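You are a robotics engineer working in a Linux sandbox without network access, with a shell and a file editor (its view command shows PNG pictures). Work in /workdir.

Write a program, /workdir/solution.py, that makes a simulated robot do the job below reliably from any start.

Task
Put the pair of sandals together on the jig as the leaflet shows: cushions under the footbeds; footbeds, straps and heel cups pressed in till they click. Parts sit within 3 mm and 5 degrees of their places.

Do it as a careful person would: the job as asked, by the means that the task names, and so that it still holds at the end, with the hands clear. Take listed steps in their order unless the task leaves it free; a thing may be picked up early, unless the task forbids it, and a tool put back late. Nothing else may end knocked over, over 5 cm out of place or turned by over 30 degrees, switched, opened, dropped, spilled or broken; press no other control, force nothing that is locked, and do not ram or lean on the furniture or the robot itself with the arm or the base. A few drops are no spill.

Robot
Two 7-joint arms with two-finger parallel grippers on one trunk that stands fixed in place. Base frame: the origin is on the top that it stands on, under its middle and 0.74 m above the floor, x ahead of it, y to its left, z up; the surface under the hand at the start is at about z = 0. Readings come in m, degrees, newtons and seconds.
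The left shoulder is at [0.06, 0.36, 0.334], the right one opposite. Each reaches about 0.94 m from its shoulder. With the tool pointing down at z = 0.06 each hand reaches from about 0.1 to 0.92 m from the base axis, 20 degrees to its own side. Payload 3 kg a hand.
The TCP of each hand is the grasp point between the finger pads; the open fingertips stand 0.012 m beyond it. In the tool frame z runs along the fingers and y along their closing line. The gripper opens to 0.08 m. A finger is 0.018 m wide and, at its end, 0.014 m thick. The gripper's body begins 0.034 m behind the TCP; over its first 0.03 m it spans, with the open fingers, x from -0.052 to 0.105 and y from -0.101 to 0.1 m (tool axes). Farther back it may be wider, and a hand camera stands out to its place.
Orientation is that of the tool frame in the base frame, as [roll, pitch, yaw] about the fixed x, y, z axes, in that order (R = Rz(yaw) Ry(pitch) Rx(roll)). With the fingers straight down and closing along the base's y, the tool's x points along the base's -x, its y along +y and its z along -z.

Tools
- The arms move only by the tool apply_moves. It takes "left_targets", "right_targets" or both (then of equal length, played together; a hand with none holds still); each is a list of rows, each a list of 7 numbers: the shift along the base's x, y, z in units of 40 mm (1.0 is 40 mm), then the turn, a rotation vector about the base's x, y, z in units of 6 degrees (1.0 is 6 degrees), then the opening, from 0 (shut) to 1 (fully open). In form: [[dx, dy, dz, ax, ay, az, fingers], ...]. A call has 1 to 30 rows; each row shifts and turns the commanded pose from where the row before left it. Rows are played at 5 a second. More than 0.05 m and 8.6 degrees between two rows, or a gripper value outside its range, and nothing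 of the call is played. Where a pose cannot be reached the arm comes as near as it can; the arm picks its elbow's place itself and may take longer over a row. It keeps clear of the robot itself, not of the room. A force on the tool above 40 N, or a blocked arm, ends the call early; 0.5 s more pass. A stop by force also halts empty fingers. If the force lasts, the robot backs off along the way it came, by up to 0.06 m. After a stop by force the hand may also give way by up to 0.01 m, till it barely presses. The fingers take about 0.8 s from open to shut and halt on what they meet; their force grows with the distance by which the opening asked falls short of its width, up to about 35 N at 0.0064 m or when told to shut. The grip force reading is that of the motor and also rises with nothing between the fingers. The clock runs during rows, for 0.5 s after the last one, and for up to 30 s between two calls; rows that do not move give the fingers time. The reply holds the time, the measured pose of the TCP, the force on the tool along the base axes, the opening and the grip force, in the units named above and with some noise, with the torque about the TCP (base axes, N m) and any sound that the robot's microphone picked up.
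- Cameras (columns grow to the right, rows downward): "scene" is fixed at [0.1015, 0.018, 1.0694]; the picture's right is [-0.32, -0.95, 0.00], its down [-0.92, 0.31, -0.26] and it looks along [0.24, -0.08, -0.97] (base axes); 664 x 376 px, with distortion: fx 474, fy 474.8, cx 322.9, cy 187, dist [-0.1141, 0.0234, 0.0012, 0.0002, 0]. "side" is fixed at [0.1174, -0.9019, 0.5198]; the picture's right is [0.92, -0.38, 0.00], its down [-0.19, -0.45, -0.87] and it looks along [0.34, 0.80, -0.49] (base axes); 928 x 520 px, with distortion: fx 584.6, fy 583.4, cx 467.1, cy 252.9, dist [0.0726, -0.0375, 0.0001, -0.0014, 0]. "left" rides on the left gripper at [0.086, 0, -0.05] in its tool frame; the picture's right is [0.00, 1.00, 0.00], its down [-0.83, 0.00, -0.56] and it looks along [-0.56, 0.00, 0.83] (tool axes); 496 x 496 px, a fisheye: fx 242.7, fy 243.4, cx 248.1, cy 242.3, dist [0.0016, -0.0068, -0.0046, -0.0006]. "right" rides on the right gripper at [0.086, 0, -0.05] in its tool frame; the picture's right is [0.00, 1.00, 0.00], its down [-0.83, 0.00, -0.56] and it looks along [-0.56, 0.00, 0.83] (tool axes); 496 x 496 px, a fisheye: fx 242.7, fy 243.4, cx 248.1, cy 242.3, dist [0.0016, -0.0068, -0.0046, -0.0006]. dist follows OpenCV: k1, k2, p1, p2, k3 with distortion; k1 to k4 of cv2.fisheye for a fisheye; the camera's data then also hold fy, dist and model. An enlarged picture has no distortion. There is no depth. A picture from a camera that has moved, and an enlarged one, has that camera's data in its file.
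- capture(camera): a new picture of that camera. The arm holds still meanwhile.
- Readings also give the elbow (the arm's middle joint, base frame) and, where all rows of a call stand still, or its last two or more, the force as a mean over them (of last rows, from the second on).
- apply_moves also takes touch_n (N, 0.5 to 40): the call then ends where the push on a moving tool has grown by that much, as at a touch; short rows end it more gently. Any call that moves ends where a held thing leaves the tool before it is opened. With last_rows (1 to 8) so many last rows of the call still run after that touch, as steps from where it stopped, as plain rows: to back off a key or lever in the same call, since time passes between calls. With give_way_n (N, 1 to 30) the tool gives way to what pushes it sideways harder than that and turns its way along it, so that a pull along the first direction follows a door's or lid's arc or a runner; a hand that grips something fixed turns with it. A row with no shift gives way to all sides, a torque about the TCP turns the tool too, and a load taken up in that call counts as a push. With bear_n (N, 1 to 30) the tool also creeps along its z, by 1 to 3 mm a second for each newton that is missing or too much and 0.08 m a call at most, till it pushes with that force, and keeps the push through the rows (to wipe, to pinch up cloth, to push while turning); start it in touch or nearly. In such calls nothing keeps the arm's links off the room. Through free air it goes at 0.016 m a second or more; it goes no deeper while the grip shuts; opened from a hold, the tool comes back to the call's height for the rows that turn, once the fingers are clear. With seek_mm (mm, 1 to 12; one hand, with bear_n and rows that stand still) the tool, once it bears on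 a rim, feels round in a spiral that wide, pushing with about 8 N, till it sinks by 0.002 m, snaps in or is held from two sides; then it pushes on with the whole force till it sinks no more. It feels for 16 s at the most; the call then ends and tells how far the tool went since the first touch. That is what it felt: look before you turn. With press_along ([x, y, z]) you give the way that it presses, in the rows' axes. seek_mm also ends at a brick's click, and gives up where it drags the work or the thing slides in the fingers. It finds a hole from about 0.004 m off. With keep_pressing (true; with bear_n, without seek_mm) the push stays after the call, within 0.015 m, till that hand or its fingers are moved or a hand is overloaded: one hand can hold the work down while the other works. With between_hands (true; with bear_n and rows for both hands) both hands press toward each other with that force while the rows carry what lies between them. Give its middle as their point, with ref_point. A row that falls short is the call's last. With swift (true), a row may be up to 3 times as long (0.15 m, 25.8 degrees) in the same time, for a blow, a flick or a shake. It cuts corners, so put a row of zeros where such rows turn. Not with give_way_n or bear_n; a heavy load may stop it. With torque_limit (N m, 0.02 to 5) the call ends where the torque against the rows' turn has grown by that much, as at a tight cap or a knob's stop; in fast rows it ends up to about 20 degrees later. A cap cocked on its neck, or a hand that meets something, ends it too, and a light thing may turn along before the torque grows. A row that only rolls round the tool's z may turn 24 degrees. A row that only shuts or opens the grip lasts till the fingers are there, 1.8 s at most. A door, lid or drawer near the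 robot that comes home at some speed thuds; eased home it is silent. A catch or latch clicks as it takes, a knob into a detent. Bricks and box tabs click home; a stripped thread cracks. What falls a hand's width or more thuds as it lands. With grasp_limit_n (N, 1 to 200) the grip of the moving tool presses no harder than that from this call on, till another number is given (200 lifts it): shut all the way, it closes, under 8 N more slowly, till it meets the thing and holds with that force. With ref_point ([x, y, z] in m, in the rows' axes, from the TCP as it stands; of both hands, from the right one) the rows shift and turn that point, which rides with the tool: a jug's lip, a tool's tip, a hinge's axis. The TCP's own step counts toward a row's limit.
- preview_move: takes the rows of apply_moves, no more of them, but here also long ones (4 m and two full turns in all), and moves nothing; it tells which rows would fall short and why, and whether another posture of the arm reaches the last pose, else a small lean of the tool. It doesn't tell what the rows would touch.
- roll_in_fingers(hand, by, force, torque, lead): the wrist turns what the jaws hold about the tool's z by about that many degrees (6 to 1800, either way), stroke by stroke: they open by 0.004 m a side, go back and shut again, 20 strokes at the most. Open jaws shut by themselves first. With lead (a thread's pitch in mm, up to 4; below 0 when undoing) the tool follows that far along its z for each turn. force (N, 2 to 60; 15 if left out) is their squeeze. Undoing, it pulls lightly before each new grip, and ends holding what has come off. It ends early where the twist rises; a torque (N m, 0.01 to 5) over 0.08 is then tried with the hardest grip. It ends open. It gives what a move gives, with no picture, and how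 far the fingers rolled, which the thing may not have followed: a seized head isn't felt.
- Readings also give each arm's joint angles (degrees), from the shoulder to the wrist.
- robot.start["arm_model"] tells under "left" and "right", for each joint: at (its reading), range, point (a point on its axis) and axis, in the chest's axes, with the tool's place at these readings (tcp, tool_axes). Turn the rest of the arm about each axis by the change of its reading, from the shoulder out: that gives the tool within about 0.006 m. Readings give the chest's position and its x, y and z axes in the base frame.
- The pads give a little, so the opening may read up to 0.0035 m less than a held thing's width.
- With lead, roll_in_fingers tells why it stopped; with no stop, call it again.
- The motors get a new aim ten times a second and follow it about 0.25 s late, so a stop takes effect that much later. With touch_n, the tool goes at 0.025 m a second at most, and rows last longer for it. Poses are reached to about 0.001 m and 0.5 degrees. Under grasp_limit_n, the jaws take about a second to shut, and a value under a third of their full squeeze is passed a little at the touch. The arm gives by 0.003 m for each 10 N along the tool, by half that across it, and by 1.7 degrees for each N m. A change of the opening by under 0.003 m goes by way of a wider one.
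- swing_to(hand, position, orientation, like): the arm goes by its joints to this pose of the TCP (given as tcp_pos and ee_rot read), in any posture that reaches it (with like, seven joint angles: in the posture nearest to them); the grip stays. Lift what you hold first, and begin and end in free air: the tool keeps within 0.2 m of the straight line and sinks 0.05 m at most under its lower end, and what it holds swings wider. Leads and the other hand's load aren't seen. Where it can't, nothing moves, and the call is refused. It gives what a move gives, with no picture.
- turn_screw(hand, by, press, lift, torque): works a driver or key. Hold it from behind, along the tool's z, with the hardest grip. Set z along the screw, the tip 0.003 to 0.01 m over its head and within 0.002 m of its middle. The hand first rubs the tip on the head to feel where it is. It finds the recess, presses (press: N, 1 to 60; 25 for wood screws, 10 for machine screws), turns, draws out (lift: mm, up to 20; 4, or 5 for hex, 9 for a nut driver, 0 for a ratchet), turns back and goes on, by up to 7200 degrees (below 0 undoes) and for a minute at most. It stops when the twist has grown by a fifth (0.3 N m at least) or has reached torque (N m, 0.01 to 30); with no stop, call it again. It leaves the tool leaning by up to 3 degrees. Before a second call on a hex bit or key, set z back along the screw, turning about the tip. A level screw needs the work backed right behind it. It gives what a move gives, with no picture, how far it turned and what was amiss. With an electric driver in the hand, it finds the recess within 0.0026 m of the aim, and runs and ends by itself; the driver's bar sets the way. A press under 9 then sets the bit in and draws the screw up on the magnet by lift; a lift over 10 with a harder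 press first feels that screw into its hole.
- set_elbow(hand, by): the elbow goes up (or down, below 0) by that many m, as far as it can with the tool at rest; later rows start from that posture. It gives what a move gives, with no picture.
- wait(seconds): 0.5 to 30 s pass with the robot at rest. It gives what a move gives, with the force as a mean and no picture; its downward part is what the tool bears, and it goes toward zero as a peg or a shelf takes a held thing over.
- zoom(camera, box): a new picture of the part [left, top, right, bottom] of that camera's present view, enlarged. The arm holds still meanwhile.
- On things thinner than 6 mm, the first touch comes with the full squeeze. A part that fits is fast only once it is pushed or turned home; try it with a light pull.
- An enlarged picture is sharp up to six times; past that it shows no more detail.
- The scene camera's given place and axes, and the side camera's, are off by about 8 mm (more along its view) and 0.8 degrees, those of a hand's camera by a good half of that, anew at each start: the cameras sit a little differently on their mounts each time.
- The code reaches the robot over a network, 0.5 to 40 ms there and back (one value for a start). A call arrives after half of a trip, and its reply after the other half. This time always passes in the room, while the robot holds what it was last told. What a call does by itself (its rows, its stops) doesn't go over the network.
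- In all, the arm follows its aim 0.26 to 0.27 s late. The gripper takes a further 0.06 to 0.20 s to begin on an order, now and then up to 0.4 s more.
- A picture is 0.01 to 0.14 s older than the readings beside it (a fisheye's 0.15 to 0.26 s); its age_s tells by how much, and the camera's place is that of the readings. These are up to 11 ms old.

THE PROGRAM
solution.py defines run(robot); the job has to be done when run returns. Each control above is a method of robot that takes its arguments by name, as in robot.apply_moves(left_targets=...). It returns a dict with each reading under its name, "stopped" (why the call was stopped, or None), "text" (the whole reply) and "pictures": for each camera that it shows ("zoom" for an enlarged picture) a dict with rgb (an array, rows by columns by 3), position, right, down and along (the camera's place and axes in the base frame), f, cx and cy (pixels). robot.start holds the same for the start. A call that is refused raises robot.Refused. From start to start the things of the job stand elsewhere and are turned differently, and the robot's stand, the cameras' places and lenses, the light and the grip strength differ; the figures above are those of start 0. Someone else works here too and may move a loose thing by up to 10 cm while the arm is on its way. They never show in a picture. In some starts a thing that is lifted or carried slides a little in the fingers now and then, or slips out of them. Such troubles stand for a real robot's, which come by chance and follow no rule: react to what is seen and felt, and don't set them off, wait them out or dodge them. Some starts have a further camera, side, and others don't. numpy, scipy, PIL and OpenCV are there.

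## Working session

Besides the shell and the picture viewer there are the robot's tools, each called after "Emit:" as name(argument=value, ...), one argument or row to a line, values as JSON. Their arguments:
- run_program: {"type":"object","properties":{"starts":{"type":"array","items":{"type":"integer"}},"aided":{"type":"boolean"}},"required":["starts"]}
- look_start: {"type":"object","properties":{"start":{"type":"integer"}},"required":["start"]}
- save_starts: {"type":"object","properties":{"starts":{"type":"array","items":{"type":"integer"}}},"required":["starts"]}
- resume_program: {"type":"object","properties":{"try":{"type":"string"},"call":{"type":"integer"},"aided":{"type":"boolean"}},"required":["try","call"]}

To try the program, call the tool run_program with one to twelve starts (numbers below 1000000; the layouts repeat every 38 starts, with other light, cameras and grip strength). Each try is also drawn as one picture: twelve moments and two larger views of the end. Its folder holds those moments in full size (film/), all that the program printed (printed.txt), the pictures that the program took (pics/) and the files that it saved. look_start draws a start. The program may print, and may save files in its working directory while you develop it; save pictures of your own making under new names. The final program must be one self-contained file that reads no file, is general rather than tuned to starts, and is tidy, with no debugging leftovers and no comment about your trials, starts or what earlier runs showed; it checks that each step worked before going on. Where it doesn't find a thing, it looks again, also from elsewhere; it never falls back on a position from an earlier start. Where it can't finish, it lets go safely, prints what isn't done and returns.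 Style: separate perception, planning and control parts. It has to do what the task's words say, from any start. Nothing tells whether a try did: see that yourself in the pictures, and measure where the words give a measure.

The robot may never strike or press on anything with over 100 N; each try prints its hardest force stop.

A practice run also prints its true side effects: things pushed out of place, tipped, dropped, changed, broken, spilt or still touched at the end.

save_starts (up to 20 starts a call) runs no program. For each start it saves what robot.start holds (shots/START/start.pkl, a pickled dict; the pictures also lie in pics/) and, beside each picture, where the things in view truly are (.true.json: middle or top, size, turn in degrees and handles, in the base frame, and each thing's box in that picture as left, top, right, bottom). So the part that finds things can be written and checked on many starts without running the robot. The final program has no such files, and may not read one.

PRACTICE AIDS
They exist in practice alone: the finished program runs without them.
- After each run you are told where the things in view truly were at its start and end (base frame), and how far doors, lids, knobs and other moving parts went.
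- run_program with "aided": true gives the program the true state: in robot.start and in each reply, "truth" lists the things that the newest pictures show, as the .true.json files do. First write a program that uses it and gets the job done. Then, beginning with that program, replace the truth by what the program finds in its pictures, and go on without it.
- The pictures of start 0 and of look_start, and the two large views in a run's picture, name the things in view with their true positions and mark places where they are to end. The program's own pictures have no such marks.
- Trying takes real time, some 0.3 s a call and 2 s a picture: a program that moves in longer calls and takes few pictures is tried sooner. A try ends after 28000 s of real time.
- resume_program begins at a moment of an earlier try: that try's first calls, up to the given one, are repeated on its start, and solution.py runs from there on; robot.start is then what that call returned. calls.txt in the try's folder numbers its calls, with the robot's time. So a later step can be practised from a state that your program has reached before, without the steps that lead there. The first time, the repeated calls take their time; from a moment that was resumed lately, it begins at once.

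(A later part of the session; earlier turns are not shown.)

```bash
cd /workdir/dev; cat src/24_search.py src/26_stereo.py src/40_kin.py
```

```text
def colour_cast(views):
    """The colour cast of a camera, from the commonest colour of the table under it."""
    found = []
    for view in views:
        ground = lattice(np.arange(0.05, 0.65, 0.01), view.pose[1, 3] + np.arange(-0.4, 0.4, 0.01), [0])
        pixels = view.project(ground[view.shows(ground)])
        colours = sample(view.colours, pixels)
        lit = (sample(view.rgb, pixels).max(-1) < 245) & (colours[:, 2] > np.percentile(colours[:, 2], 20))
        found.append(colours[lit, :2] - TABLE.mean[:2])
    casts = np.concatenate(found)
    tried = casts[::len(casts) // 400 + 1]
    near = length(casts - tried[:, None]) < 0.025
    return casts[near[(near.sum(1) * np.exp(-dot(tried, tried) / 0.2 ** 2)).argmax()]].mean(0)


class Search:
    """Finds poses in which a kind of part, lying on a level surface, agrees roughly with a picture."""
    STEP, CELL = 4 * MM, 40 * MM
    SHIFTS = lattice(*[np.arange(STEP - CELL, CELL, 2 * STEP) / 2] * 2, [0])

    def __init__(self, view, low, high):
        self.view = view
        counts = np.maximum(1, np.round((np.subtract(high, low)[:2]) / self.CELL))
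        middle = np.add(low, high) / 2
        self.cells = middle * (1, 1, 0) + self.CELL * lattice(*[np.arange(n) - (n - 1) / 2 for n in counts], [0])
        self.pixel = view.pixel_size(middle)
        self.sigma = max(1, 2.5 * MM / self.pixel)
        dx, dy = self.slopes(view.colours, max(0.6, self.sigma / 3))
        energy = dot(dx, dx) + dot(dy, dy) + 0.08 ** 2
        self.ridges = blurred(np.dstack([dot(dx, dx) - dot(dy, dy), 2 * dot(dx, dy)]) / energy[..., None], 0.7 * self.sigma)

    @staticmethod
    def slopes(image, sigma):
        """An image's slopes along its rows and columns, such that a step of one gives one."""
        image = blurred(image, sigma)
        return [cv2.Sobel(image, -1, *order, scale=np.hypot(sigma, 0.7) * np.sqrt(2 * np.pi) / 8) for order in ((1, 0), (0, 1))]

    def proposals(self, kind, floors=(0,)):
        """Scores and poses, the best first and no two alike."""
        view, shape = self.view, kind.shape
        likeness = view.likeness(kind.colour)
        features = np.dstack([self.ridges, *self.slopes(likeness, self.sigma)])
        likeness = cv2.dilate(blurred(likeness, 0.4 * self.sigma), np.ones((int(8 * MM / self.pixel) | 1,) * 2, np.uint8))
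        core, found = shape.core[::len(shape.core) // 25 + 1], []
        for (index, rest), floor in product(enumerate(rests(kind)), floors):
            period = 2 * np.pi / (1 if index else kind.turns)
            yaws = np.linspace(0, period, int(period * shape.radius / (8 * MM)) + 1, endpoint=False)
            poses = np.array([frame((0, 0, floor), rotation) @ rest for rotation in turn(2, yaws)])
            cores = core @ poses[:, :3, :3].transpose(0, 2, 1) + poses[:, None, :3, 3]
            for cell in self.cells[view.shows(self.cells)]:
                middle = cell + cores.mean((0, 1))
                moves = view.project(middle + self.SHIFTS) - view.project(middle)
                if sample(likeness, view.project(middle) + moves * 2.2).max() < 0.4:
                    continue
                tints = sample(likeness, view.project(cell + cores)[:, None] + moves[3::7, None]).mean(-1).max(1)
                chosen = np.argsort(-tints)[:min(24, (tints > max(0.45, 0.8 * tints.max())).sum())]
                for pose in frame(cell) @ poses[chosen]:
                    scores = self.scores(shape, pose, moves, features)
                    found.append((scores.max(), frame(self.SHIFTS[scores.argmax()]) @ pose))
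        distinct = []
        for score, pose in sorted(found, key=lambda entry: -entry[0])[:150]:
            if not any(np.all(np.less(deviation(kind, pose, other), (12 * MM, 20 * DEG))) for _, other in distinct):
                distinct.append((score, pose))
            if len(distinct) == 12:
                break
        return distinct

    def scores(self, shape, pose, moves, features):
        """For each move of a model in the picture, how well edges and the border of its colour follow its own."""
        lens = self.view.pose[:3, 3]
        points, along, outward, styles, outline = facing_edges(shape, pose, lens, 3 if len(shape.edges) > 300 else 2)
        across = np.cross(along, unit(points - lens))
        sizes = length(across)
        across *= np.sign(dot(across, outward) + 1e-9)[:, None]
        pixels, ahead, outside = self.view.project(np.array([points, points + MM * along, points + MM * across]))
        normals = unit(ahead - pixels)[:, ::-1] * (1, -1)
        x, y = normals.T * np.sign(dot(normals, outside - pixels))
        border = sizes * outline * (styles == TINTED)
        weights = np.c_[np.c_[x * x - y * y, 2 * x * y] * (sizes / sizes.sum())[:, None],
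                        np.c_[-x, -y] * (border / border.sum())[:, None]]
        return sample(features, pixels + moves[:, None]).reshape(len(moves), -1) @ weights.ravel().astype(np.float32)

    def matches(self, kind, others, floors, loose):
        """The best few proposals, each fitted closely."""
        return [align([self.view], Thing(kind, pose), others, loose, 5 * MM) for _, pose in self.proposals(kind, floors)[:6]]


def relief(views):
    """Points on all that stands up from the table, from pictures taken a few centimetres apart.

    The pictures are laid on level planes, one height after the other; a point lies where they agree best.
    """
    lens, fine = views[0].pose[:3, 3], 8
    xs, ys = np.arange(-0.16, 1.3, 0.016), lens[1] + np.arange(-0.32, 0.32, 0.016)
    ground = lattice(xs, ys, [0]).reshape(len(xs), len(ys), 3)
    heights = lens[2] - 1 / np.linspace(1 / (lens[2] + 0.02), 1 / (lens[2] - 0.32), 150)

    def refined(grid):
        return cv2.resize(np.float32(grid), None, fx=fine, fy=fine)

    images = [blurred(view.colours[..., 2], 0.6) for view in views]
    images = [image - blurred(image, 2.5) for image in images]
    costs = []
    for height in heights:
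        plane = lens + (ground - lens) * (1 - height / lens[2])
        first, *rest = [cv2.remap(image, refined(view.project(plane)), None, cv2.INTER_LINEAR)
                        for view, image in zip(views, images)]
        costs.append(blurred(sum(np.abs(first - other) for other in rest), 2)[::2, ::2] / len(rest))
    costs, ground = np.array(costs) + 0.003, refined(ground)[::2, ::2]
    height, least = np.float32(heights)[costs.argmin(0)], costs.min(0)
    texture = np.abs(sample(images[0], views[0].project(ground)))
    sure = (least < 0.45 * np.median(costs[::5], axis=0)) & (least < 0.7 * costs[heights < 0.008].min(0))
    sure &= (texture > 0.8 * blurred(texture, 1.5)) & (np.abs(height - cv2.medianBlur(height, 5)) < 0.006)
    points = lens + (ground[sure] - lens) * (1 - height[sure, None] / lens[2])
    points = points[np.all([view.shows(points, 4 * MM) for view in views], axis=0)]
    return points[cKDTree(points).query_ball_point(points, 0.014, return_length=True) > 7]


def standing(points):
    """Drops specks that hang in the air."""
    if not len(points):
        return points
    cells = ((points - points.min(0)) / 0.015).astype(int)
    filled = np.zeros(cells.max(0) + 1, bool)
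    filled[tuple(cells.T)] = True
    lumps = label(filled, np.ones((3, 3, 3)))[0][tuple(cells.T)]
    sizes = np.bincount(lumps)
    return points[((sizes > 250) | (np.bincount(lumps, points[:, 2] < 0.07) > sizes / 3))[lumps]]


def back_wall(points):
    """The wall behind the table, in its whole width and height: where the farthest tall things are, or else close by."""
    tall = points[(points[:, 2] > 0.1) & (points[:, 0] > 0.5), 0]
    x = max(0.68, np.percentile(tall, 85)) if len(tall) > 100 else 0.68
    return lattice(x + np.arange(0, 0.1, 0.004), np.arange(-1.15, 1.15, 0.004), [2.0])


def bare_table(view):
    """Points at which a picture shows the table itself."""
    ground = lattice(np.arange(0.1, 0.66, 0.005), view.pose[1, 3] + np.arange(-0.2, 0.2, 0.005), [0])
    return ground[view.shows(ground) & (view.likeness(TABLE, view.project(ground)) > 0.4)]
# ======================================================================================================================
# Planning
# ======================================================================================================================


class Terrain:
    """A height map of all that a hand has to keep clear of."""
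    CELL = 2 * MM
    CORNER = np.array([-0.3, -1.15])
    SIZE = np.array([650, 1150])

    def __init__(self, points):
        self.height = np.zeros(self.SIZE, np.float32)
        np.maximum.at(self.height, self.cells(points), points[:, 2])
        self._grown = {}

    @classmethod
    def cells(cls, points):
        index = np.clip(((points[..., :2] - cls.CORNER) / cls.CELL).astype(int), 0, cls.SIZE - 1)
        return index[..., 0], index[..., 1]

    def grown(self, margin):
        if margin not in self._grown:
            cells = round(margin / self.CELL)
            square = round(0.45 * cells)
            height = cv2.dilate(self.height, np.ones((2 * square + 1,) * 2, np.uint8))
            cross = cv2.getStructuringElement(cv2.MORPH_CROSS, (3, 3))
            self._grown[margin] = cv2.dilate(height, cross, iterations=cells - square)
        return self._grown[margin]

    def headroom(self, points, margin):
        """How far each point is above the highest thing within a margin around it."""
        return points[..., 2] - self.grown(margin)[self.cells(points)]


class Chain:
    """The kinematics of one arm, and balls that cover its links."""
    UPPER, BEND, FORE, WRIST, HAND = 0.316, 0.0825, 0.384, 0.088, 0.207
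    LINKS = ((2, (0, 0, 0)), (1, (0, 0, 0)), (2, (0, 0, UPPER)), (1, (BEND, 0, 0)), (2, (-BEND, 0, FORE)),
             (1, (0, 0, 0)), (2, (-WRIST, 0, HAND)))
    # Each ball: the joint that carries it, its place in that joint's frame and its radius, in mm.
    BALLS = np.array([
        (1, 0, 77, 0, 65), (1, 0, -77, 0, 65), (1, 0, 0, 0, 62), (1, 0, 0, 110, 60), (1, 0, 0, 210, 60),
        (3, 0, 50, 0, 62), (3, 0, -50, 0, 62), (3, -82, 0, 90, 60), (3, -82, 0, 180, 58),
        (4, 0, 75, -100, 35), (4, 0, -75, -100, 35), (4, 0, 75, 0, 52), (4, 0, -75, 0, 52), (5, 0, 0, 0, 50),
        (6, 0, 0, -225, 46), (6, 0, 0, -180, 46), (6, 0, 0, -130, 46), (6, -62, 0, -125, 27),
        (6, 0, 66, -70, 40), (6, 0, -66, -70, 40), (6, -12, 0, -68, 42), (6, 88, 0, -65, 24),
        (6, 0, 35, -15, 14), (6, 0, -35, -15, 14)])
    RADII = BALLS[:, 4] * MM
    SHOULDER, BEYOND_SHOULDER, BEYOND_ELBOW = slice(0, 3), slice(5, 17), slice(11, None)
    COLUMN = MM * np.array([(0, 0, -90, 57), (0, 0, -150, 57), (0, 0, -210, 58), (0, 0, -280, 62), (-75, 0, -285, 72)])

    def __init__(self, model, chest):
        self.shoulder = np.add(model["point"][0], chest)
        sense = np.sign(model["axis"][0][2])
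        self.signs = np.array([sense, 1, sense, 1, sense, 1, sense])
        self.limits = np.sort(np.radians(model["range"]) * self.signs[:, None], axis=1)
        self.column = self.COLUMN + np.append(self.shoulder, 0)

    def joints(self, postures):
        """The places and the axes of all joints' frames; the last one is the tool's."""
        postures = np.atleast_2d(postures)
        places, axes = [], []
        place, rotation = np.tile(self.shoulder, (len(postures), 1)), np.eye(3)
        for (axis, offset), angle in zip(self.LINKS, postures.T):
            place, rotation = place + rotation @ np.array(offset, float), rotation @ turn(axis, angle)
            places.append(place)
            axes.append(rotation)
        return np.stack(places, 1), np.stack(axes, 1)

    def tool(self, posture):
        places, axes = self.joints(posture)
        return frame(places[0, -1], axes[0, -1])

    def balls(self, postures):
        places, axes = self.joints(postures)
        joint = self.BALLS[:, 0]
        return places[:, joint] + np.einsum("nkij,kj->nki", axes[:, joint], self.BALLS[:, 1:4] * MM)

    def postures(self, tool):
        """All postures that give a tool pose, in closed form for each of many angles of the last joint."""
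        q7 = np.arange(*self.limits[6], 3 * DEG)
        hand = tool[:3, :3] @ turn(2, -q7)
        wrist = carry(tool, (0, 0, -self.HAND)) + self.WRIST * hand[:, :, 0]
        back = np.einsum("nji,nj->ni", hand, self.shoulder - wrist)
        upper, fore = np.hypot(self.BEND, self.UPPER), np.hypot(self.BEND, self.FORE)
        found = []
        with np.errstate(invalid="ignore", divide="ignore"):
            q4 = (np.arctan(self.BEND / self.UPPER) + np.arctan(self.BEND / self.FORE)
                  + np.arccos((dot(back, back) - upper ** 2 - fore ** 2) / (2 * upper * fore)))
            folded = -(np.array([-self.BEND, 0, self.FORE]) + turn(1, -q4) @ np.array([self.BEND, 0, self.UPPER]))
            for wrist_side, shoulder_side in product((1, -1), repeat=2):
                q6 = (wrist_side * np.arccos(folded[:, 2] / np.hypot(back[:, 0], back[:, 2]))
                      - np.arctan2(back[:, 0], back[:, 2]))
                rolled = np.einsum("nij,nj->ni", turn(1, q6), back)
                q5 = np.arctan2(0, folded[:, 0]) - np.arctan2(rolled[:, 1], rolled[:, 0])
                arm = hand @ turn(1, -q6) @ turn(2, -q5) @ turn(1, -q4)
                q1 = np.arctan2(shoulder_side * arm[:, 1, 2], shoulder_side * arm[:, 0, 2])
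                q2 = shoulder_side * np.arccos(arm[:, 2, 2].clip(-1, 1))
                q3 = np.arctan2(shoulder_side * arm[:, 2, 1], -shoulder_side * arm[:, 2, 0])
                q5, q6 = (np.array([q5, q6]) + np.pi) % (2 * np.pi) - np.pi
                found.append(np.c_[q1, q2, q3, q4, q5, q6, q7])
            found = np.concatenate(found)
            return found[(self.slack(found) > 2 * DEG).all(1)]

    def slack(self, postures):
        """How far each joint is from the nearer of its ends."""
        return np.minimum(postures - self.limits[:, 0], self.limits[:, 1] - postures)


def gap(centres, radii, other_centres, other_radii):
    """The least distance between two sets of balls, for each of many arrangements."""
    apart = length(centres[..., :, None, :] - other_centres[..., None, :, :])
    return (apart - radii[:, None] - other_radii).min((-1, -2))


def travel(a, b):
    """A measure of the time that it takes to go between postures."""
    change = np.abs(a - b)
    return change.max(-1) + 0.2 * change.sum(-1)


class Pilot:
    """Finds postures and ways for one arm, clear of the terrain, the camera's pole and both arms."""
    POLE = np.array([(0, 0, height, 0.045) for height in np.arange(0.03, 1.1, 0.06)])
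    HAND_SKIN = thinned(np.concatenate([finger_skin(0), finger_skin(0.04), finger_skin(WIDEST), PALM_SKIN]), 0.014)

    def __init__(self, chain, terrain, other_chain, other_posture):
        self.chain, self.terrain = chain, terrain
        other_arm = np.c_[other_chain.balls(other_posture)[0], Chain.RADII + 0.02]
        self.fixtures = np.concatenate([self.POLE, other_chain.column, other_arm])

    def body_gap(self, postures, margin=0.006):
        """The least distance from the robot's own body and from the terrain."""
        balls, radii, column = self.chain.balls(postures), Chain.RADII, self.chain.column
        near, far, links = Chain.SHOULDER, Chain.BEYOND_ELBOW, Chain.BEYOND_SHOULDER
        return np.min([gap(balls[:, far], radii[far], balls[:, near], radii[near]),
                       gap(balls[:, far], radii[far], column[:, :3], column[:, 3]),
                       gap(balls[:, 5:], radii[5:], self.fixtures[:, :3], self.fixtures[:, 3]),
                       (self.terrain.headroom(balls[:, links], 0.054 + 2 * margin) - radii[links]).min(1) + 0.01], axis=0)

    def rated_postures(self, tool):
        """The usable postures for a tool pose, and how awkward each is."""
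        postures = self.chain.postures(tool)
        if not len(postures):
            return postures, np.zeros(0)
        elbow = self.chain.joints(postures)[0][:, 3, 2]
        cost = ((4 / (self.chain.slack(postures) / DEG + 1)).sum(1) + 5 * (elbow.max() - elbow)
                + np.abs(postures) @ (0, 0, 0.12, 0, 0.3, 0, 0) + 3 * (postures[:, 5] < 0))
        best = np.argsort(cost)[:90]
        room = self.body_gap(postures[best])
        usable = room > 0.012
        return postures[best][usable], cost[best][usable] + 2 * np.clip(1 - room[usable] / 0.05, 0, 1) ** 2

    def entry(self, low, high):
        """The postures at the high pose from which the tool can go straight to the low one, with their costs."""
        shift, _ = difference(low, high)
        steps = max(1, round(length(shift) / 0.04))
        postures, cost = self.rated_postures(low)
        for step in range(1, steps + 1):
            if not len(postures):
                break
            above, above_cost = self.rated_postures(frame(shift * step / steps) @ low)
            jump = (np.abs(above[:, None] - postures) * (0.4, 1, 0.4, 1, 1, 1, 1)).max(-1)
            cost = np.where(jump < 22 * DEG, np.maximum(above_cost[:, None], cost), np.inf).min(1) + 0.05 * above_cost
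            postures, cost = above[np.isfinite(cost)], cost[np.isfinite(cost)]
        return postures, cost

    def spare_room(self, postures, skin, margin):
        """For each posture, by how much the hand and the arm have more room than they need."""
        places, axes = self.chain.joints(postures)
        points = skin @ axes[:, -1].transpose(0, 2, 1) + places[:, -1:]
        return np.c_[self.terrain.headroom(points, margin).min(1) - margin, self.body_gap(postures, margin) - 0.008]

    def leg_is_clear(self, start, end, skin, margin, cramped=False):
        """Whether a swing is safe; a cramped one may start with too little room as long as it loses no more."""
        postures = np.linspace(start, end, int(np.abs(end - start) @ (22, 26, 14, 20, 8, 10, 4)) + 3)
        tcp = self.chain.joints(postures)[0][:, -1]
        straight = np.linspace(tcp[0], tcp[-1], len(tcp))
        if length(tcp - straight).max() > 0.15 or tcp[:, 2].min() < straight[:, 2].min() - 0.035:
            return False
        room = self.spare_room(postures, skin, margin)
        return (room[1:] > cramped * np.minimum(np.maximum.accumulate(room)[:-1] - 2 * MM, 0)).all()

    def waypoints(self, start, end, random):
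        """Postures through which a way may lead: above both ends, between them and scattered around."""
        found = []
        for posture in (start, end):
            tool = self.chain.tool(posture)
            outward = unit((tool[:3, 3] - self.chain.shoulder) * (1, 1, 0))
            for up, out in ((0.03, 0), (0.06, 0), (0.12, 0), (0.02, 0.06), (0.06, -0.08)):
                options = self.chain.postures(frame(out * outward) @ raised(tool, up))
                if len(options):
                    found.append(options[travel(options, posture).argmin()])
        lift = DEG * np.array([0, -10, 0, -14, 0, 0, 0])
        found += [start + share * (end - start) + up * lift for share in (0.25, 0.5, 0.75) for up in (0, 0.5, 1, 2)]
        found += [start + random.random() * (end - start) + random.uniform(0, 3) * lift + random.normal(0, 0.3, 7)
                  for _ in range(30)]
        return np.clip(found, self.chain.limits[:, 0] + 5 * DEG, self.chain.limits[:, 1] - 5 * DEG)

    def way(self, start, end, load, random, direct=True):
        """The postures to swing through, with the points of a load given in the tool frame; None if there is no way."""
        skin = np.concatenate([self.HAND_SKIN, load])
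        if direct and self.leg_is_clear(start, end, skin, 0.018):
            return [end]
        for margin, cramped in ((0.018, False), (0.012, False), (0.006, False), (0.006, True)):
            nodes = self.waypoints(start, end, random)
            nodes = np.vstack([start, end, nodes[self.spare_room(nodes, skin, margin).min(1) > 0]])
            costs = travel(nodes[:, None], nodes) + 0.4
            costs[0, 1] *= direct
            checked = set()
            while len(checked) < 250:
                before = dijkstra(costs, indices=0, return_predecessors=True)[1]
                if before[1] < 0:
                    break
                route = [1]
                while route[0]:
                    route.insert(0, before[route[0]])
                legs = list(zip(route, route[1:]))
                for a, b in set(legs) - checked:
                    checked.add((a, b))
                    costs[a, b] *= self.leg_is_clear(nodes[a], nodes[b], skin, margin, cramped)
                if all(costs[leg] for leg in legs):
                    return list(nodes[route[1:]])
        return None
```

```bash
cd /workdir/dev; cat src/45_plan.py src/60_control.py
```

```text
PARKED = DEG * np.array([0, -25, 0, 100, 0, 105, 0])
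# A stop of the hand: the tool's pose, how far the fingers may open there, how far above it the swings begin and end,
# the postures for that upper pose with their costs, and the cost of the whole.
Stop = namedtuple("Stop", "tool opening lift postures costs cost")
# A transfer of a part, held by one of its holds, from where it lies to a goal pose.
Transfer = namedtuple("Transfer", "cost hand part hold pick place goal")


def other_hand(hand):
    return HANDS[hand == HANDS[0]]


def cheapest(options):
    return min(filter(None, options), key=lambda option: option.cost, default=None)


class Planner:
    """Plans where a hand takes, puts and looks at things, with the other arm parked and some things left out."""
    TILTS = DEG * np.array([0, 14, -14, 23, -23, 28, -28, 32, -32, 40, -40, 48, -48, 56, -56])
    SPARES = ((14 * MM, 0), (10 * MM, 0.3), (7 * MM, 1.5))
    STEEPEST = 66 * DEG

    def __init__(self, chains, scene, *left_out):
        self.scene, self.things = scene, scene.others(*left_out)
        self.terrain = Terrain(scene.points(*left_out))
        self.pilots = {hand: Pilot(chains[hand], self.terrain, chains[other_hand(hand)], PARKED) for hand in HANDS}
        self._entries = {}

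    def room(self, tool, width, leeway=0):
        """The opening with which the hand fits at a pose, and a cost for how tight it is; None where it doesn't fit."""
        palm = carry(tool, PALM_SKIN)
        if lean(tool @ frame(rotation=DOWN)) > self.STEEPEST or self.terrain.headroom(palm, 4 * MM).min() < 2.5 * MM - leeway:
            return None
        tight = 0.5 * sum(self.terrain.headroom(palm, margin).min() < 4 * MM for margin in (8 * MM, 12 * MM, 18 * MM))
        for spare, cost in self.SPARES:
            opening = min(width + spare, WIDEST)
            fingers = carry(tool, np.concatenate([finger_skin(opening), finger_skin(width + 5 * MM)]))
            if self.terrain.headroom(fingers, 2 * MM).min() > MM - leeway:
                return opening, cost + tight
        return None

    def stop(self, hand, tool, part, width):
        """How a hand gets to a pose at which it holds a part; None where it can't."""
        room = self.room(tool, width)
        if room is None:
            return None
        skin, hand_skin = part.sparse_skin, carry(tool, Pilot.HAND_SKIN)
        depth = max(skin[:, 2].max() - hand_skin[:, 2].min(), -self.terrain.headroom(np.r_[skin, hand_skin], 18 * MM).min())
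        lift = np.clip(depth + 26 * MM, 0.05, 0.14)
        key = (hand, *np.round(tool[:3, 3] / 0.004), *np.round(tool[:3, :2].ravel(), 1))
        if key not in self._entries:
            self._entries[key] = self.pilots[hand].entry(tool, raised(tool, lift))
        postures, costs = self._entries[key]
        if not len(postures):
            return None
        hidden = 1 - in_sight(skin + 15 * MM * Z, carry(tool, CAMERA_MOUNT[:3, 3]) + 15 * MM * Z, self.things).mean()
        return Stop(tool, room[0], lift, postures, costs, room[1] + costs.min() + 2 * hidden)

    def grasp(self, part, hold, axis, tilt, goals):
        """The lowest tool pose for a hold that fits around the part, where it lies and at one of the goals at least."""
        point, width = carry(part.pose, np.multiply(hold.point, MM)), hold.width * MM
        down = unit(axis * axis[2] - Z)
        rotation = np.transpose([np.cross(axis, down), axis, down]) @ turn(1, tilt)
        boxes = np.concatenate([PALM_BOXES + (0, 0, 2.5 * MM), hand_boxes(min(width + 8 * MM, WIDEST))[len(PALM_BOXES):]])
        for rise in np.arange(hold.rise, min(11.6 / np.cos(tilt), 9 / abs(np.sin(tilt) + 1e-9)), 0.7):
            tool = frame(point - rise * MM * down, rotation)
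            if self.room(tool, width) and any(self.room(goal @ inverse(part.pose) @ tool, width) for goal in goals):
                skin = carry(inverse(tool), part.skin)
                if not any(np.less(*crossing(skin, skin - 0.2 * rotation[2], *box)).any() for box in boxes):
                    return tool
        return None

    def transfer(self, part, goals, failed=()):
        """The easiest transfer of a part to one of the goal poses, unlike those that failed; None if there is none."""
        best = None
        options = [(hold.cost + 4.5 * abs(tilt), hold, tilt) for hold in part.kind.holds for tilt in self.TILTS]
        for cost, hold, tilt in sorted(options, key=lambda option: option[0]):
            if best and cost + 1.5 > best.cost:
                break
            count = max(2, part.kind.turns)
            for axis in part.pose[:3, :3] @ turn(2, 2 * np.pi * np.arange(count) / count) @ hold.axis:
                tool = self.grasp(part, hold, axis, tilt, goals) if abs(axis[2]) < 0.7 else None
                for hand in HANDS if tool is not None else ():
                    pick = self.stop(hand, tool, part, hold.width * MM)
                    again = 3 * sum(old.part is part and old.hand == hand and length(difference(old.pick.tool, tool)[1]) < 0.2
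                                    for old in failed)
                    if pick is None or (best and cost + again + pick.cost + 0.7 > best.cost):
                        continue
                    for goal in goals:
                        place = self.stop(hand, goal @ inverse(part.pose) @ tool, Thing(part.kind, goal), hold.width * MM)
                        if place:
                            total = cost + again + pick.cost + place.cost + 3 * (1 + place.tool[2, 2])
                            best = cheapest([best, Transfer(total, hand, part, hold, pick, place, goal)])
        return best

    def to_seat(self, part, seat, failed=()):
        return self.transfer(part, twins(part.kind, raised(seat, part.kind.drop * MM)), failed)

    def free_places(self, kind, rest):
        """Poses on bare table, well clear of all else: for each of some spots in easy reach, a list of turns."""
        jig, bare = self.scene.all_of(JIG)[0].middle, cKDTree(self.scene.bare)
        spots = lattice(np.arange(0.2, 0.62, 0.02), jig[1] + np.arange(-0.5, 0.5, 0.02), [0])
        reach = np.min([length((spots - pilot.chain.shoulder)[:, :2]) for pilot in self.pilots.values()], axis=0)
        crowd = sum(-self.terrain.headroom(spots, margin) for margin in (0.03, 0.06, 0.12, 0.18))
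        used = []
        for spot in spots[np.argsort(np.abs(reach - 0.45) + 0.3 * length(spots - jig) + 2 * crowd)]:
            if len(used) < 12 and all(length(spot - other) > 0.05 for other in used):
                poses = [frame(spot, rotation) @ rest for rotation in turn(2, np.arange(12) * 30 * DEG)]
                shadows = [Thing(kind, pose).sparse_skin * (1, 1, 0) for pose in poses]
                poses = [pose for pose, shadow in zip(poses, shadows) if self.terrain.headroom(shadow, 18 * MM).min() == 0
                         and bare.query(shadow + 15 * MM * unit(shadow - spot))[0].max() < 5 * MM]
                if poses:
                    used.append(spot)
                    yield poses

    def relay(self, part, seat, failed=()):
        """A transfer to a free place from which the part can go to its seat, or else lies nearer to upright."""
        poses = rests(part.kind)
        tipped = lean(part.pose) > 45 * DEG
        for rest in [poses[0]] + [pose for pose in poses[1:] if lean(pose) < lean(part.pose) - 30 * DEG]:
            for goals in self.free_places(part.kind, rest):
                first = self.transfer(part, [raised(goal, 3 * MM * tipped) for goal in goals], failed)
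                if first and (rest is not poses[0] or seat is None or self.to_seat(Thing(part.kind, first.goal), seat)):
                    return first
        return None

    def outlook(self, hand, point, distance, earlier=()):
        """Postures, with their costs, from which a hand's camera sees a point, unlike the earlier tool poses."""
        def traits(tool):
            lens = carry(tool, CAMERA_MOUNT[:3, 3])
            return np.r_[tool[:3, 0], 2 * unit(point - lens) @ tool[:3, :3], 2 * unit(point - lens)]

        options, pilot, known = [], self.pilots[hand], [traits(tool) for tool in earlier]
        for bearing, slant, yaw, pitch in DEG * lattice(range(0, 360, 45), (10, 25, 38), range(0, 360, 45), (0, 25)):
            sight, rotation = turn(2, bearing) @ turn(1, slant) @ Z, turn(2, yaw) @ DOWN @ turn(1, pitch)
            tool = frame(point + distance * sight - rotation @ CAMERA_MOUNT[:3, 3], rotation)
            aside, below, _ = -sight @ rotation @ CAMERA_MOUNT[:3, :3]
            if np.hypot(aside, below + 0.2) < 0.36:
                novelty = min((length(traits(tool) - other) for other in known), default=0)
                options.append((abs(slant - 25 * DEG) + 0.3 * pitch - novelty, tool, sight))
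        found = []
        for cost, tool, sight in sorted(options, key=lambda option: option[0]):
            ray = point + np.linspace(0.1, distance, 12)[:, None] * sight
            if min(self.terrain.headroom(carry(tool, Pilot.HAND_SKIN), 0.03).min() - 0.03,
                   self.terrain.headroom(ray, 18 * MM).min()) > 0:
                postures, costs = pilot.rated_postures(tool)
                if len(postures) and gap(ray, np.zeros(len(ray)), pilot.chain.column[:, :3], pilot.chain.column[:, 3]) > 0:
                    found.append((postures, costs + 3 * cost))
            if len(found) == 6:
                break
        return tuple(map(np.concatenate, zip(*found))) or (np.zeros((0, 7)), np.zeros(0))

    def station(self, hand, y):
        """Postures, with their costs, from which a hand's camera looks down on a strip of the table."""
        rotation = turn(2, -np.sign(self.pilots[hand].chain.shoulder[1]) * 90 * DEG) @ DOWN @ turn(1, 20 * DEG)
        return self.pilots[hand].rated_postures(frame((0.42, y, 0.5) - rotation @ CAMERA_MOUNT[:3, 3], rotation))


# ======================================================================================================================
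# Control
# ======================================================================================================================


class Setback(Exception):
    """A step didn't go as planned."""


class Body:
    """The robot, its latest readings and the sounds that it has heard."""

    def __init__(self, robot):
        self.robot, self.readings, self.sounds, self.rested = robot, robot.start, [], True

    def call(self, control, **arguments):
        """Runs a control that gives readings, and tells why it was stopped, if it was."""
        try:
            self.readings = getattr(self.robot, control)(**arguments)
        except self.robot.Refused as refusal:
            raise Setback(f"the robot refused a move ({refusal})") from refusal
        self.sounds += [line for line in self.readings["text"].splitlines() if line.startswith("heard")]
        self.rested = control == "wait"
        return self.readings["stopped"]

    def rest(self):
        """Lets the arms come to rest, so that a picture, which is a little older than the readings, agrees with them."""
        if not self.rested:
            self.call("wait", seconds=0.5)

    def heard(self, sound):
        return sum(line.count(sound) for line in self.sounds)


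class Arm:
    """One arm with its gripper and its camera."""
    ROW_SHIFT, ROW_TURN = 40 * MM, 6 * DEG

    def __init__(self, body, hand):
        start = body.robot.start
        self.body, self.hand, self.eye = body, hand, Eye()
        self.chain = Chain(start["arm_model"][hand], start["chest position"])
        self.finder = View(start["pictures"][hand], self.eye, self.tool, self.opening)
        self.fingers = 1.0

    def reading(self, name):
        return self.body.readings[f"{self.hand}_{name}"]

    @property
    def tool(self):
        return frame(self.reading("tcp_pos"), Rotation.from_euler("xyz", self.reading("ee_rot"), degrees=True).as_matrix())

    @property
    def posture(self):
        return np.radians(self.reading("joint angles")) * self.chain.signs

    @property
    def opening(self):
        return self.reading("opening")

    @property
    def touches(self):
        return length(self.reading("wrist_force")) > 4.5

    def rows(self, shift=np.zeros(3), spin=np.zeros(3), count=1):
        return [[*(shift / count / self.ROW_SHIFT).tolist(), *(spin / count / self.ROW_TURN).tolist(), self.fingers]] * count

    def play(self, rows, **options):
        return self.body.call("apply_moves", **{f"{self.hand}_targets": rows}, **options)

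    def move(self, target, step=25 * MM, **options):
        """Goes straight to a pose, by so much a row."""
        shift, spin = difference(self.tool, target)
        count = int(max(length(shift) / step, length(spin) / self.ROW_TURN)) + 1
        return self.play(self.rows(shift, spin, min(count, 30)), **options)

    def plunge(self, entry, depth, force):
        """Goes to a pose in one row, which strays the least, and then slowly further down till it touches."""
        rows = self.rows(*difference(self.tool, entry)) + self.rows(-depth * Z, count=1 + int(depth / (1.5 * MM)))
        return self.play(rows, touch_n=force)

    def settle(self, target, tolerance):
        """Corrects what a move has left over, till the tool is within a tolerance of a pose or touches something."""
        for _ in range(8):
            shift, spin = difference(self.tool, target)
            if self.touches or (length(shift * (1, 1, 0.4)) < tolerance and length(spin) < 0.5 * DEG):
                return
            self.move(target, 12 * MM)
        if length(difference(self.tool, target)[0]) > 2.5 * MM:
            raise Setback("the arm falls short of a pose")

    def swing(self, posture, halvings=3):
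        """Goes to a posture by the joints; where the robot refuses that, in halves."""
        tool = self.chain.tool(posture)
        angles = Rotation.from_matrix(tool[:3, :3]).as_euler("xyz", degrees=True)
        try:
            return self.body.call("swing_to", hand=self.hand, position=tool[:3, 3].tolist(), orientation=angles.tolist(),
                                  like=np.degrees(posture * self.chain.signs).tolist())
        except Setback:
            if not halvings:
                raise
        return self.swing((self.posture + posture) / 2, halvings - 1) or self.swing(posture, halvings - 1)

    def grip(self, opening):
        if abs(opening / WIDEST - self.fingers) > 0.01:
            self.fingers = float(np.clip(opening / WIDEST, 0, 1))
            self.play(self.rows())

    def bear_down(self, force, rows, **options):
        return self.play(self.rows(count=rows), bear_n=force, press_along=[0, 0, -1], **options)

    def shows(self, points):
        self.finder.tool, self.finder.opening = self.tool, self.opening
        return self.finder.shows(points)

    def view(self, thing=None, margin=10 * MM):
        """A new picture, enlarged on a thing and a margin around it if one is given."""
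        self.body.rest()
        box = np.r_[0, 0, self.finder.size]
        if thing is not None and self.shows(thing.sparse_skin).any():
            points = thing.sparse_skin[self.shows(thing.sparse_skin)]
            pixels = self.finder.project(np.concatenate([points + margin * way for way in (X, -X, Y, -Y, Z, -Z)]))
            box = np.r_[np.maximum(pixels.min(0) - 6, 0), np.minimum(pixels.max(0) + 6, self.finder.size)]
        if length(box[2:] - box[:2]) > 400:
            picture = self.body.robot.capture(camera=self.hand)["pictures"][self.hand]
        else:
            picture = self.body.robot.zoom(camera=self.hand, box=box.astype(int).tolist())["pictures"]["zoom"]
        return View(picture, self.eye, self.tool, self.opening)


# What a hand holds: the part, the hold that it has on it, and the part's pose in the tool frame.
Load = namedtuple("Load", "part hold pose")


class Mover:
    """Moves one arm at a time along planned ways, with the other one parked, and keeps track of what it holds."""

    def __init__(self, robot, scene):
        self.body, self.scene = Body(robot), scene
        self.arms = {hand: Arm(self.body, hand) for hand in HANDS}
        self.chains = {hand: arm.chain for hand, arm in self.arms.items()}
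        self.arm, self.load, self.random = self.arms[HANDS[0]], None, np.random.default_rng(0)

    def planner(self, *left_out):
        return Planner(self.chains, self.scene, *left_out)

    def take_turn(self, hand):
        if hand != self.arm.hand:
            self.park()
            self.arm = self.arms[hand]

    def park(self):
        if travel(self.arm.posture, PARKED) > 0.3:
            self.go(PARKED[None], np.zeros(1))

    def go(self, postures, costs):
        """Swings to the best of some postures that there is a way to."""
        arm, other = self.arm, self.arms[other_hand(self.arm.hand)]
        held = [self.load.part] if self.load else []
        pilot = Pilot(arm.chain, Terrain(self.scene.points(*held)), other.chain, other.posture)
        skin = carry(self.load.pose, held[0].kind.shape.sparse_skin) if held else np.zeros((0, 3))
        costs, direct = costs + 0.25 * travel(postures, arm.posture), True
        for _ in range(4 if len(postures) else 0):
            end = postures[costs.argmin()]
            way = pilot.way(arm.posture, end, skin, self.random, direct)
            try:
                stopped = next(filter(None, map(arm.swing, way or ())), None)
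            except Setback:
                way, stopped, direct = None, None, False
            self.check_load()
            if stopped:
                raise Setback(f"a swing ended early ({stopped})")
            if way:
                return
            costs = costs + 0.7 * (travel(postures, end) < 1)
        raise Setback("there is no way to a pose")

    def rise(self, height):
        self.arm.move(raised(self.arm.tool, height))
        self.check_load()

    def check_load(self):
        """Brings the held part's pose up to date, and notices if it has left the fingers."""
        if self.load:
            part, hold, pose = self.load
            part.pose = self.arm.tool @ pose
            if self.arm.opening < 0.4 * hold.width * MM - MM or "left the tool" in (self.body.readings["stopped"] or ""):
                self.load = None
                raise Lost(part, "slipped out of the fingers")


class Lost(Setback):
    """A part isn't where it was believed to be."""

    def __init__(self, part, how):
        super().__init__(f"the {part.kind.name} {how}")
        self.part = part
```

```bash
cd /workdir/dev; cat src/70_scout.py; cat hooks.py; cat build.sh
```

```text
# ======================================================================================================================
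# The job
# ======================================================================================================================


def merit(match):
    """How convincing a match is, or nothing where it doesn't show the part."""
    return match.edges + 0.5 * match.colour if match.edges > 0.5 and match.colour > 0.55 and match.sight > 0.4 else 0


class Scout:
    """Takes the cameras around and keeps the scene up to date with what they show."""
    STRIPS = (-0.2, -0.4, 0.0, -0.6, 0.2, -0.8, 0.4, -1.0, 0.6, 0.8, 1.0)
    AROUND_JIG = 0.55

    def __init__(self, mover, scene):
        self.mover, self.scene = mover, scene
        self.outlooks = []

    def go_to_strip(self, y):
        hand = "left" if y > 0.05 else "right"
        self.mover.take_turn(hand)
        self.mover.arm.grip(WIDEST)
        self.mover.go(*self.mover.planner().station(hand, y))
        return (-0.04, y - 0.14, 0), (0.76, y + 0.14, 0)

    def go_to_outlook(self, point, distance, hands=HANDS):
        """Brings a camera to bear on a point, from another side than the last times."""
        planner = self.mover.planner()
        for hand in sorted(hands, key=lambda name: name != self.mover.arm.hand):
            postures, costs = planner.outlook(hand, point, distance, self.outlooks[-4:])
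            if len(postures):
                self.mover.take_turn(hand)
                self.mover.arm.grip(WIDEST)
                self.mover.go(postures, costs)
                self.outlooks.append(self.mover.arm.tool)
                return
        raise Setback("no camera can be brought to a place")

    def strips(self):
        """The strips of the table that are worth a look: all of them till the jig is found, then those around it."""
        for jig in self.scene.all_of(JIG):
            return sorted(y for y in self.STRIPS if abs(y - jig.middle[1]) < self.AROUND_JIG)
        return self.STRIPS

    def get_bearings(self):
        """Finds the jig, learns how the cameras sit, maps all that stands around and finds the parts."""
        taken, self.scene.obstacles = {}, back_wall(self.scene.obstacles)
        while ahead := [y for y in self.strips() if y not in taken]:
            area, arm = self.go_to_strip(ahead[0]), self.mover.arm
            views = taken[ahead[0]] = [arm.view()]
            arm.eye.cast = colour_cast([first for first, *_ in taken.values() if first.eye is arm.eye])
            if self.scene.lacking(JIG):
                self.discover(views[0], [JIG], *area, loose=play(8, 8, 8, 0, 0, 8))
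            for shift in ((-0.04, 0, 0), (0.04, -0.04 * np.sign(ahead[0] - arm.chain.shoulder[1]), 0)):
                arm.move(frame(shift) @ arm.tool)
                views.append(arm.view())
        if self.scene.lacking(JIG):
            raise Setback("the jig wasn't found")
        self.map_obstacles(taken.values())
        for hand in HANDS:
            self.calibrate(hand)
        self.map_obstacles(taken.values())
        self.survey(KINDS)

    def map_obstacles(self, groups):
        points = standing(np.concatenate([relief(views) for views in groups]))
        for chain in self.mover.chains.values():
            points = points[(length((points - chain.shoulder)[:, :2]) > 0.12) | (points[:, 2] < 0.06)]
        self.scene.obstacles = np.concatenate([points, back_wall(points)])
        self.scene.bare = np.concatenate([bare_table(views[0]) for views in groups])
        for thing in self.scene.things:
            self.account_for(thing)

    def account_for(self, thing):
        """Takes a thing's own points out of the obstacles."""
        scene, skin = self.scene, thing.skin
        near = cKDTree(skin[:, :2]).query(scene.obstacles[:, :2], distance_upper_bound=16 * MM)[0] < np.inf
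        scene.obstacles = scene.obstacles[~near | (scene.obstacles[:, 2] > skin[:, 2].max() + 0.04)]
        scene.bare = np.concatenate([scene.bare, thinned(skin * (1, 1, 0), 4 * MM)])

    def calibrate(self, hand):
        """Learns how a camera sits on its hand, from pictures of the jig from several sides."""
        jig, views = self.scene.all_of(JIG)[0], []
        for distance in (0.3, 0.27, 0.36, 0.27, 0.3):
            self.go_to_outlook(jig.middle, distance, [hand])
            views.append(self.mover.arm.view(jig))
        match = align(views, jig, [], play(10, 10, 0.3, 0, 0, 3), 14 * MM, mount_play=play(6, 6, 6, 0.7, 0.7, 0.7))
        if match.edges < 0.4:
            raise Setback("the jig's pictures don't agree with each other")
        jig.pose = match.pose

    def survey(self, kinds):
        """Looks for parts all around the jig, and from lower down and other sides if some are still missing."""
        for y in self.strips():
            area = self.go_to_strip(y)
            self.discover(self.mover.arm.view(), kinds, *area)
        for y, x in product(self.strips(), (0.12, 0.4, 0.62)):
            missing = [kind for kind in kinds if self.scene.lacking(kind)]
            if missing:
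                with suppress(Setback):
                    self.search_near(np.array([x, y, 0]), missing)

    def search_near(self, point, kinds, floors=(0,)):
        self.go_to_outlook(point, 0.3)
        self.discover(self.mover.arm.view(), kinds, point - 0.18, point + 0.18, floors)

    def discover(self, view, kinds, low, high, floors=(0,), loose=play(5, 5, 0.5, 0, 0, 8)):
        """Searches an area of a picture for things not yet known, and checks each find in an enlarged picture."""
        search = Search(view, low, high)
        for kind in kinds:
            tried = []
            for score, pose in search.proposals(kind, floors):
                guess = Thing(kind, pose)
                if score < 0.55 or len(tried) == 3 or any(length(guess.middle - place) < 0.03 for place in tried):
                    continue
                if self.has_room(guess):
                    tried.append(guess.middle)
                    self.examine(guess, floors, loose)

    def has_room(self, thing):
        known = Terrain(np.concatenate([np.zeros((0, 3))] + [other.skin for other in self.scene.things]))
        core = carry(thing.pose, thing.kind.shape.core)
        return (known.headroom(core, 2 * MM) < np.minimum(core[:, 2], -MM)).mean() < 0.2

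    def examine(self, guess, floors, loose):
        search = Search(self.mover.arm.view(guess, 20 * MM), guess.middle, guess.middle)
        rivals = next((pair.values() for pair in (SOLES, FOOTBEDS) if guess.kind in pair.values()), [guess.kind])
        found = [Thing(kind, match.pose, merit(match) - 0.05 * (lean(match.pose) > 0.5)) for kind in rivals
                 for match in search.matches(kind, self.scene.things, floors, loose) if merit(match)]
        best = max(filter(self.has_room, found), key=lambda thing: thing.merit, default=None)
        if best:
            best.pose[2, 3] *= best.kind is not JIG
            self.scene.add(best)
            if best in self.scene.things:
                self.account_for(best)

    def track(self, thing, loose=play(4, 4, 0.5, 0, 0, 6), reach=5 * MM, earlier=()):
        """Measures a thing anew in an enlarged picture, and any earlier ones; tells whether it was seen there."""
        match = align([self.mover.arm.view(thing), *earlier], thing, self.scene.others(thing), loose, reach)
        if match.edges < 0.42:
            return False
        self.scene.move(thing, match.pose)
        return True

    def glance(self):
        """Checks that the loose parts near the hand still lie where they did, and finds those that don't."""
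        view = self.mover.arm.view()
        for part in self.scene.loose(*KINDS):
            if length(part.middle - view.tool[:3, 3]) < 0.25 and not (self.mover.load and part is self.mover.load.part):
                match = align([view], part, self.scene.others(part), play(3, 3, 0, 0, 0, 4), 3 * MM)
                if match.sight > 0.6 and match.edges < 0.35 and not self.track(part):
                    self.scene.things.remove(part)
                    self.discover(view, [part.kind], part.middle - 0.14, part.middle + 0.14)

    def find_again(self, part):
        """Searches around the place where a part was lost, from one side after the other."""
        self.scene.things = self.scene.others(part)
        floors = MM * np.array([0, JIG_TOP, JIG_TOP + SOLE_TOP, JIG_TOP + SOLE_TOP + 8])
        for _ in range(3):
            if self.scene.lacking(part.kind):
                self.search_near(part.middle * (1, 1, 0), [part.kind], floors)

    def measure_load(self):
        """Measures how the held part sits in the fingers: nearly as before, unless it has clearly slid."""
        mover = self.mover
        mover.body.rest()
        mover.check_load()
        part, hold, _ = mover.load
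        view, others = mover.arm.view(part), self.scene.others(part)
        pivot = frame(carry(part.pose, np.multiply(hold.point, MM)), view.tool[:3, :3])
        match = align([view], part, others, play(0.4, 0.3, 0.4, 0.4, 1.5, 1), MM, pivot)
        for down, reach in MM * np.array([(0, 3), (0, 8), (5, 3)]):
            slid = align([view], Thing(part.kind, raised(part.pose, -down)), others, play(3, 0.5, 3, 1, 7, 2), reach, pivot)
            if slid.edges > match.edges + 0.04:
                match = slid
        if match.edges < 0.35:
            raise Setback(f"the {part.kind.name} can't be made out in the fingers")
        part.pose = match.pose
        mover.load = mover.load._replace(pose=inverse(view.tool) @ match.pose)


# ---- development hooks (not part of the final program) ----
import os, pickle, time, traceback, json
np.set_printoptions(precision=2,suppress=True,linewidth=220)
_LOG=open('dev.txt','w',buffering=1); _N=[0]; _J=[None]; _TRUTH=[None]; _T0=time.time()
def _log(*a):
    t=_J[0].mover.body.readings['time'] if _J[0] else 0
    print(f'{t:7.1f}',*a,file=_LOG)
def _e(a,b):
    s,r=difference(b,a); return np.r_[s/MM,r/DEG].round(1)
def _overlay(v,t,others,text):
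    im=v.rgb[...,::-1].copy()
    for p,c in ((t[0],None),):
        tr=_trace(v,p,others,max(.5*MM,1.3*v.pixel_size(p.middle)))
        met=(tr.strengths*np.exp(-.5*(tr.distances/max(.8*MM,1.3*v.pixel_size(p.middle)))**2)).max(1,initial=0)
        for u,m in zip(v.project(tr.points),met): cv2.circle(im,tuple(int(round(a)) for a in u),1,(0,255,0) if m>.35 else (0,0,255),-1)
    cv2.putText(im,text,(3,14),0,.45,(0,0,0),3);cv2.putText(im,text,(3,14),0,.45,(0,255,255),1)
    return im
_trace=trace_edges; _align=align
def _true(kind,pose):
    if not _TRUTH[0]: return ''
    m=Thing(kind,pose).middle; L=[t for t in _TRUTH[0] if t['name'].replace('sandal ','')==kind.name]
    if not L: return ''
    t=min(L,key=lambda t:length(m-t['centre'])); per=360/kind.turns
    dy=(np.degrees(np.arctan2(pose[1,0],pose[0,0]))-t['yaw']-(90 if kind is JIG else 0)+per/2)%per-per/2
    return f"TRUE-err {((m-t['centre'])/MM).round(1)} yaw {dy*(kind.turns<3):.1f} tilt {lean(pose)/DEG:.1f}/{t['tilt']}"
def align(views,thing,others,loose,reach,pivot=None,**k):
    import sys
    who=sys._getframe(1).f_code.co_name; corr=views[0].eye.correction
    m=_align(views,thing,others,loose,reach,pivot,**k)
    if who in('matches','<listcomp>','<genexpr>','glance'): return m
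    if who=='measure_load':
        _ML.append((views,thing if len(_ML) else Thing(thing.kind,thing.pose),others,loose,reach,pivot,m))
        if len(_ML)<4: return m
        best=0
        for i in range(4):
            if _ML[i][-1].edges>_ML[best][-1].edges+.04: best=i
        _rec(who+'*'*best,corr,*_ML[0][:-1],_ML[best][-1],k); _ML.clear(); return m
    return _rec(who,corr,views,thing,others,loose,reach,pivot,m,k)
_ML=[]
def _rec(who,corr,views,thing,others,loose,reach,pivot,m,k):
    _N[0]+=1; v=views[0]
    _log(f'  #{_N[0]} {who} {thing.kind.name} e{m.edges:.2f} c{m.colour:.2f} s{m.sight:.2f} d',_e(m.pose,thing.pose),_true(thing.kind,m.pose), _e(v.eye.correction,np.eye(4)) if k else '')
    os.makedirs('fits',exist_ok=True)
    try: cv2.imwrite(f'fits/{_N[0]}.jpg',_overlay(v,[Thing(thing.kind,m.pose)],others,f'{_N[0]} {who} {thing.kind.name} {m.edges:.2f}'),[1,85])
    except Exception as e: _log('overlay',e)
    pickle.dump(dict(who=who,views=[x.no for x in views],corr=corr,cast=v.eye.cast,kind=thing.kind.name,pose=thing.pose,others=[(o.kind.name,o.pose) for o in others],loose=loose,reach=reach,pivot=pivot,out=tuple(m),truth=_TRUTH[0]),open('fits.pkl','ab'))
    return m
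_view=Arm.view; _V=[0]
def _v(self,*a,**k):
    v=_view(self,*a,**k); _V[0]+=1; v.no=_V[0]
    d={k:x for k,x in v.__dict__.items() if k not in('eye','rgb')}; d['jpg']=cv2.imencode('.jpg',v.rgb[...,::-1],[1,96,cv2.IMWRITE_JPEG_SAMPLING_FACTOR,cv2.IMWRITE_JPEG_SAMPLING_FACTOR_444])[1]; d['hand']=self.hand; d['corr']=v.eye.correction; d['cast']=v.eye.cast; d['time']=self.body.readings['time']
    pickle.dump(d,open('views.pkl','ab')); return v
Arm.view=_v
def _wrap(cls,name,fmt=lambda *a,**k:'',post=None):
    f=getattr(cls,name,None)
    if f is None: return
    def g(self,*a,**k):
        _log(name,fmt(*a,**k))
        try: r=f(self,*a,**k)
        except Setback as s:
            if not hasattr(s,'seen'): s.seen=1; _log('SETBACK in',name,':',s,np.round(_J[0].mover.arm.reading('joint angles')))
            raise
        if post: post(self,r)
        return r
    setattr(cls,name,g)
def _dump(tag):
    j=_J[0]; sc=j.scene
    pickle.dump(dict(things=[(t.kind.name,t.pose,t.merit,None if t.base is None else sc.things.index(t.base)) for t in sc.things],obstacles=sc.obstacles.astype(np.float16),bare=sc.bare.astype(np.float16),eyes={h:(a.eye.correction,a.eye.cast) for h,a in j.mover.arms.items()},model=_START['arm_model'],chest=_START['chest position']),open(f'scene_{tag}.pkl','wb'))
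def _post_bear(self,r):
    for t in self.scene.things: _log('   found',t.kind.name,t.middle.round(3),round(t.merit,2),'lean',round(lean(t.pose)/DEG))
    _dump('0')
_wrap(Scout,'get_bearings',post=_post_bear)
for _n in ('survey','find_again','search_near','calibrate'): _wrap(Scout,_n)
_wrap(Job,'step',lambda k,s:f'======== {k.name} {s} real {time.time()-_T0:.0f} cpu {time.process_time():.0f}')
_wrap(Job,'pick',lambda t:f'{t.hand} {t.part.kind.name} at {t.part.middle.round(3)} hold {t.hold.point} tilt {lean(t.pick.tool@frame(rotation=DOWN))/DEG:.0f} cost {t.cost:.1f} lift {t.pick.lift:.3f}')
for _n in ('insert','set_down','put_aside','release','wind_up','press_home','inspect'): _wrap(Job,_n)
_call=Body.call
def _c(self,control,**k):
    try: r=_call(self,control,**k)
    except Setback as s: _log('    REFUSED',control,k.get('position'),np.round(k.get('like',0)),s); raise
    R=self.readings; extra=[x for x in R['text'].split('\n') if not x.startswith(('left_','left joints','right_','right joints','chest','time','stopped','truth','stops so far'))]
    h=_J[0].mover.arm.hand
    if control!='wait' or r or extra:
        rows=k.get(h+'_targets'); d=f"{len(rows)}x {(np.sum(rows,0)[:3]*40).round(1)} f{rows[-1][6]*80:.0f}" if rows else ''
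        _log('   ',control[:5],d,{a:b for a,b in k.items() if a.endswith(('_n','_mm'))} or '',R[h+'_tcp_pos'],'F',R[h+'_wrist_force'],'op',R[h+'_opening'],(r or '').replace('stopped in ','').replace('the force on the tool changed by as much as was asked','TOUCH').split('; the comm')[0][:150],[e[:110] for e in extra] or '',np.round(R[h+'_joint angles']) if control=='swing_to' else '')
    return r
Body.call=_c
_run=run
def run(robot):
    global _START
    _START=robot.start
    class Proxy:
        def __getattr__(self,n):
            f=getattr(robot,n)
            if n in('start','Refused'): return f
            def g(**k):
                r=f(**k)
                if 'truth' in r: _TRUTH[0]=r['truth']
                return r
            return g
    init=Job.__init__
    def _i(self,r): init(self,r); _J[0]=self
    Job.__init__=_i
    import threading,_thread
    dog=threading.Timer(2400,_thread.interrupt_main); dog.daemon=True; dog.start()
    dog2=threading.Timer(2500,lambda:os._exit(1)); dog2.daemon=True; dog2.start()
    try: _run(Proxy())
    except (Exception,KeyboardInterrupt): traceback.print_exc(file=_LOG); print(traceback.format_exc()[-900:])
    dog.cancel(); dog2.cancel()
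    _dump('end'); _log('END real',round(time.time()-_T0),'cpu',round(time.process_time()))
#!/bin/bash
cd /workdir/dev; cat src/*.py > ../solution.py; if [ "$1" != final ]; then cat hooks.py $1 >> ../solution.py; fi; python -m pyflakes ../solution.py 2>/dev/null | head; python -m py_compile ../solution.py; wc -l ../solution.py
```

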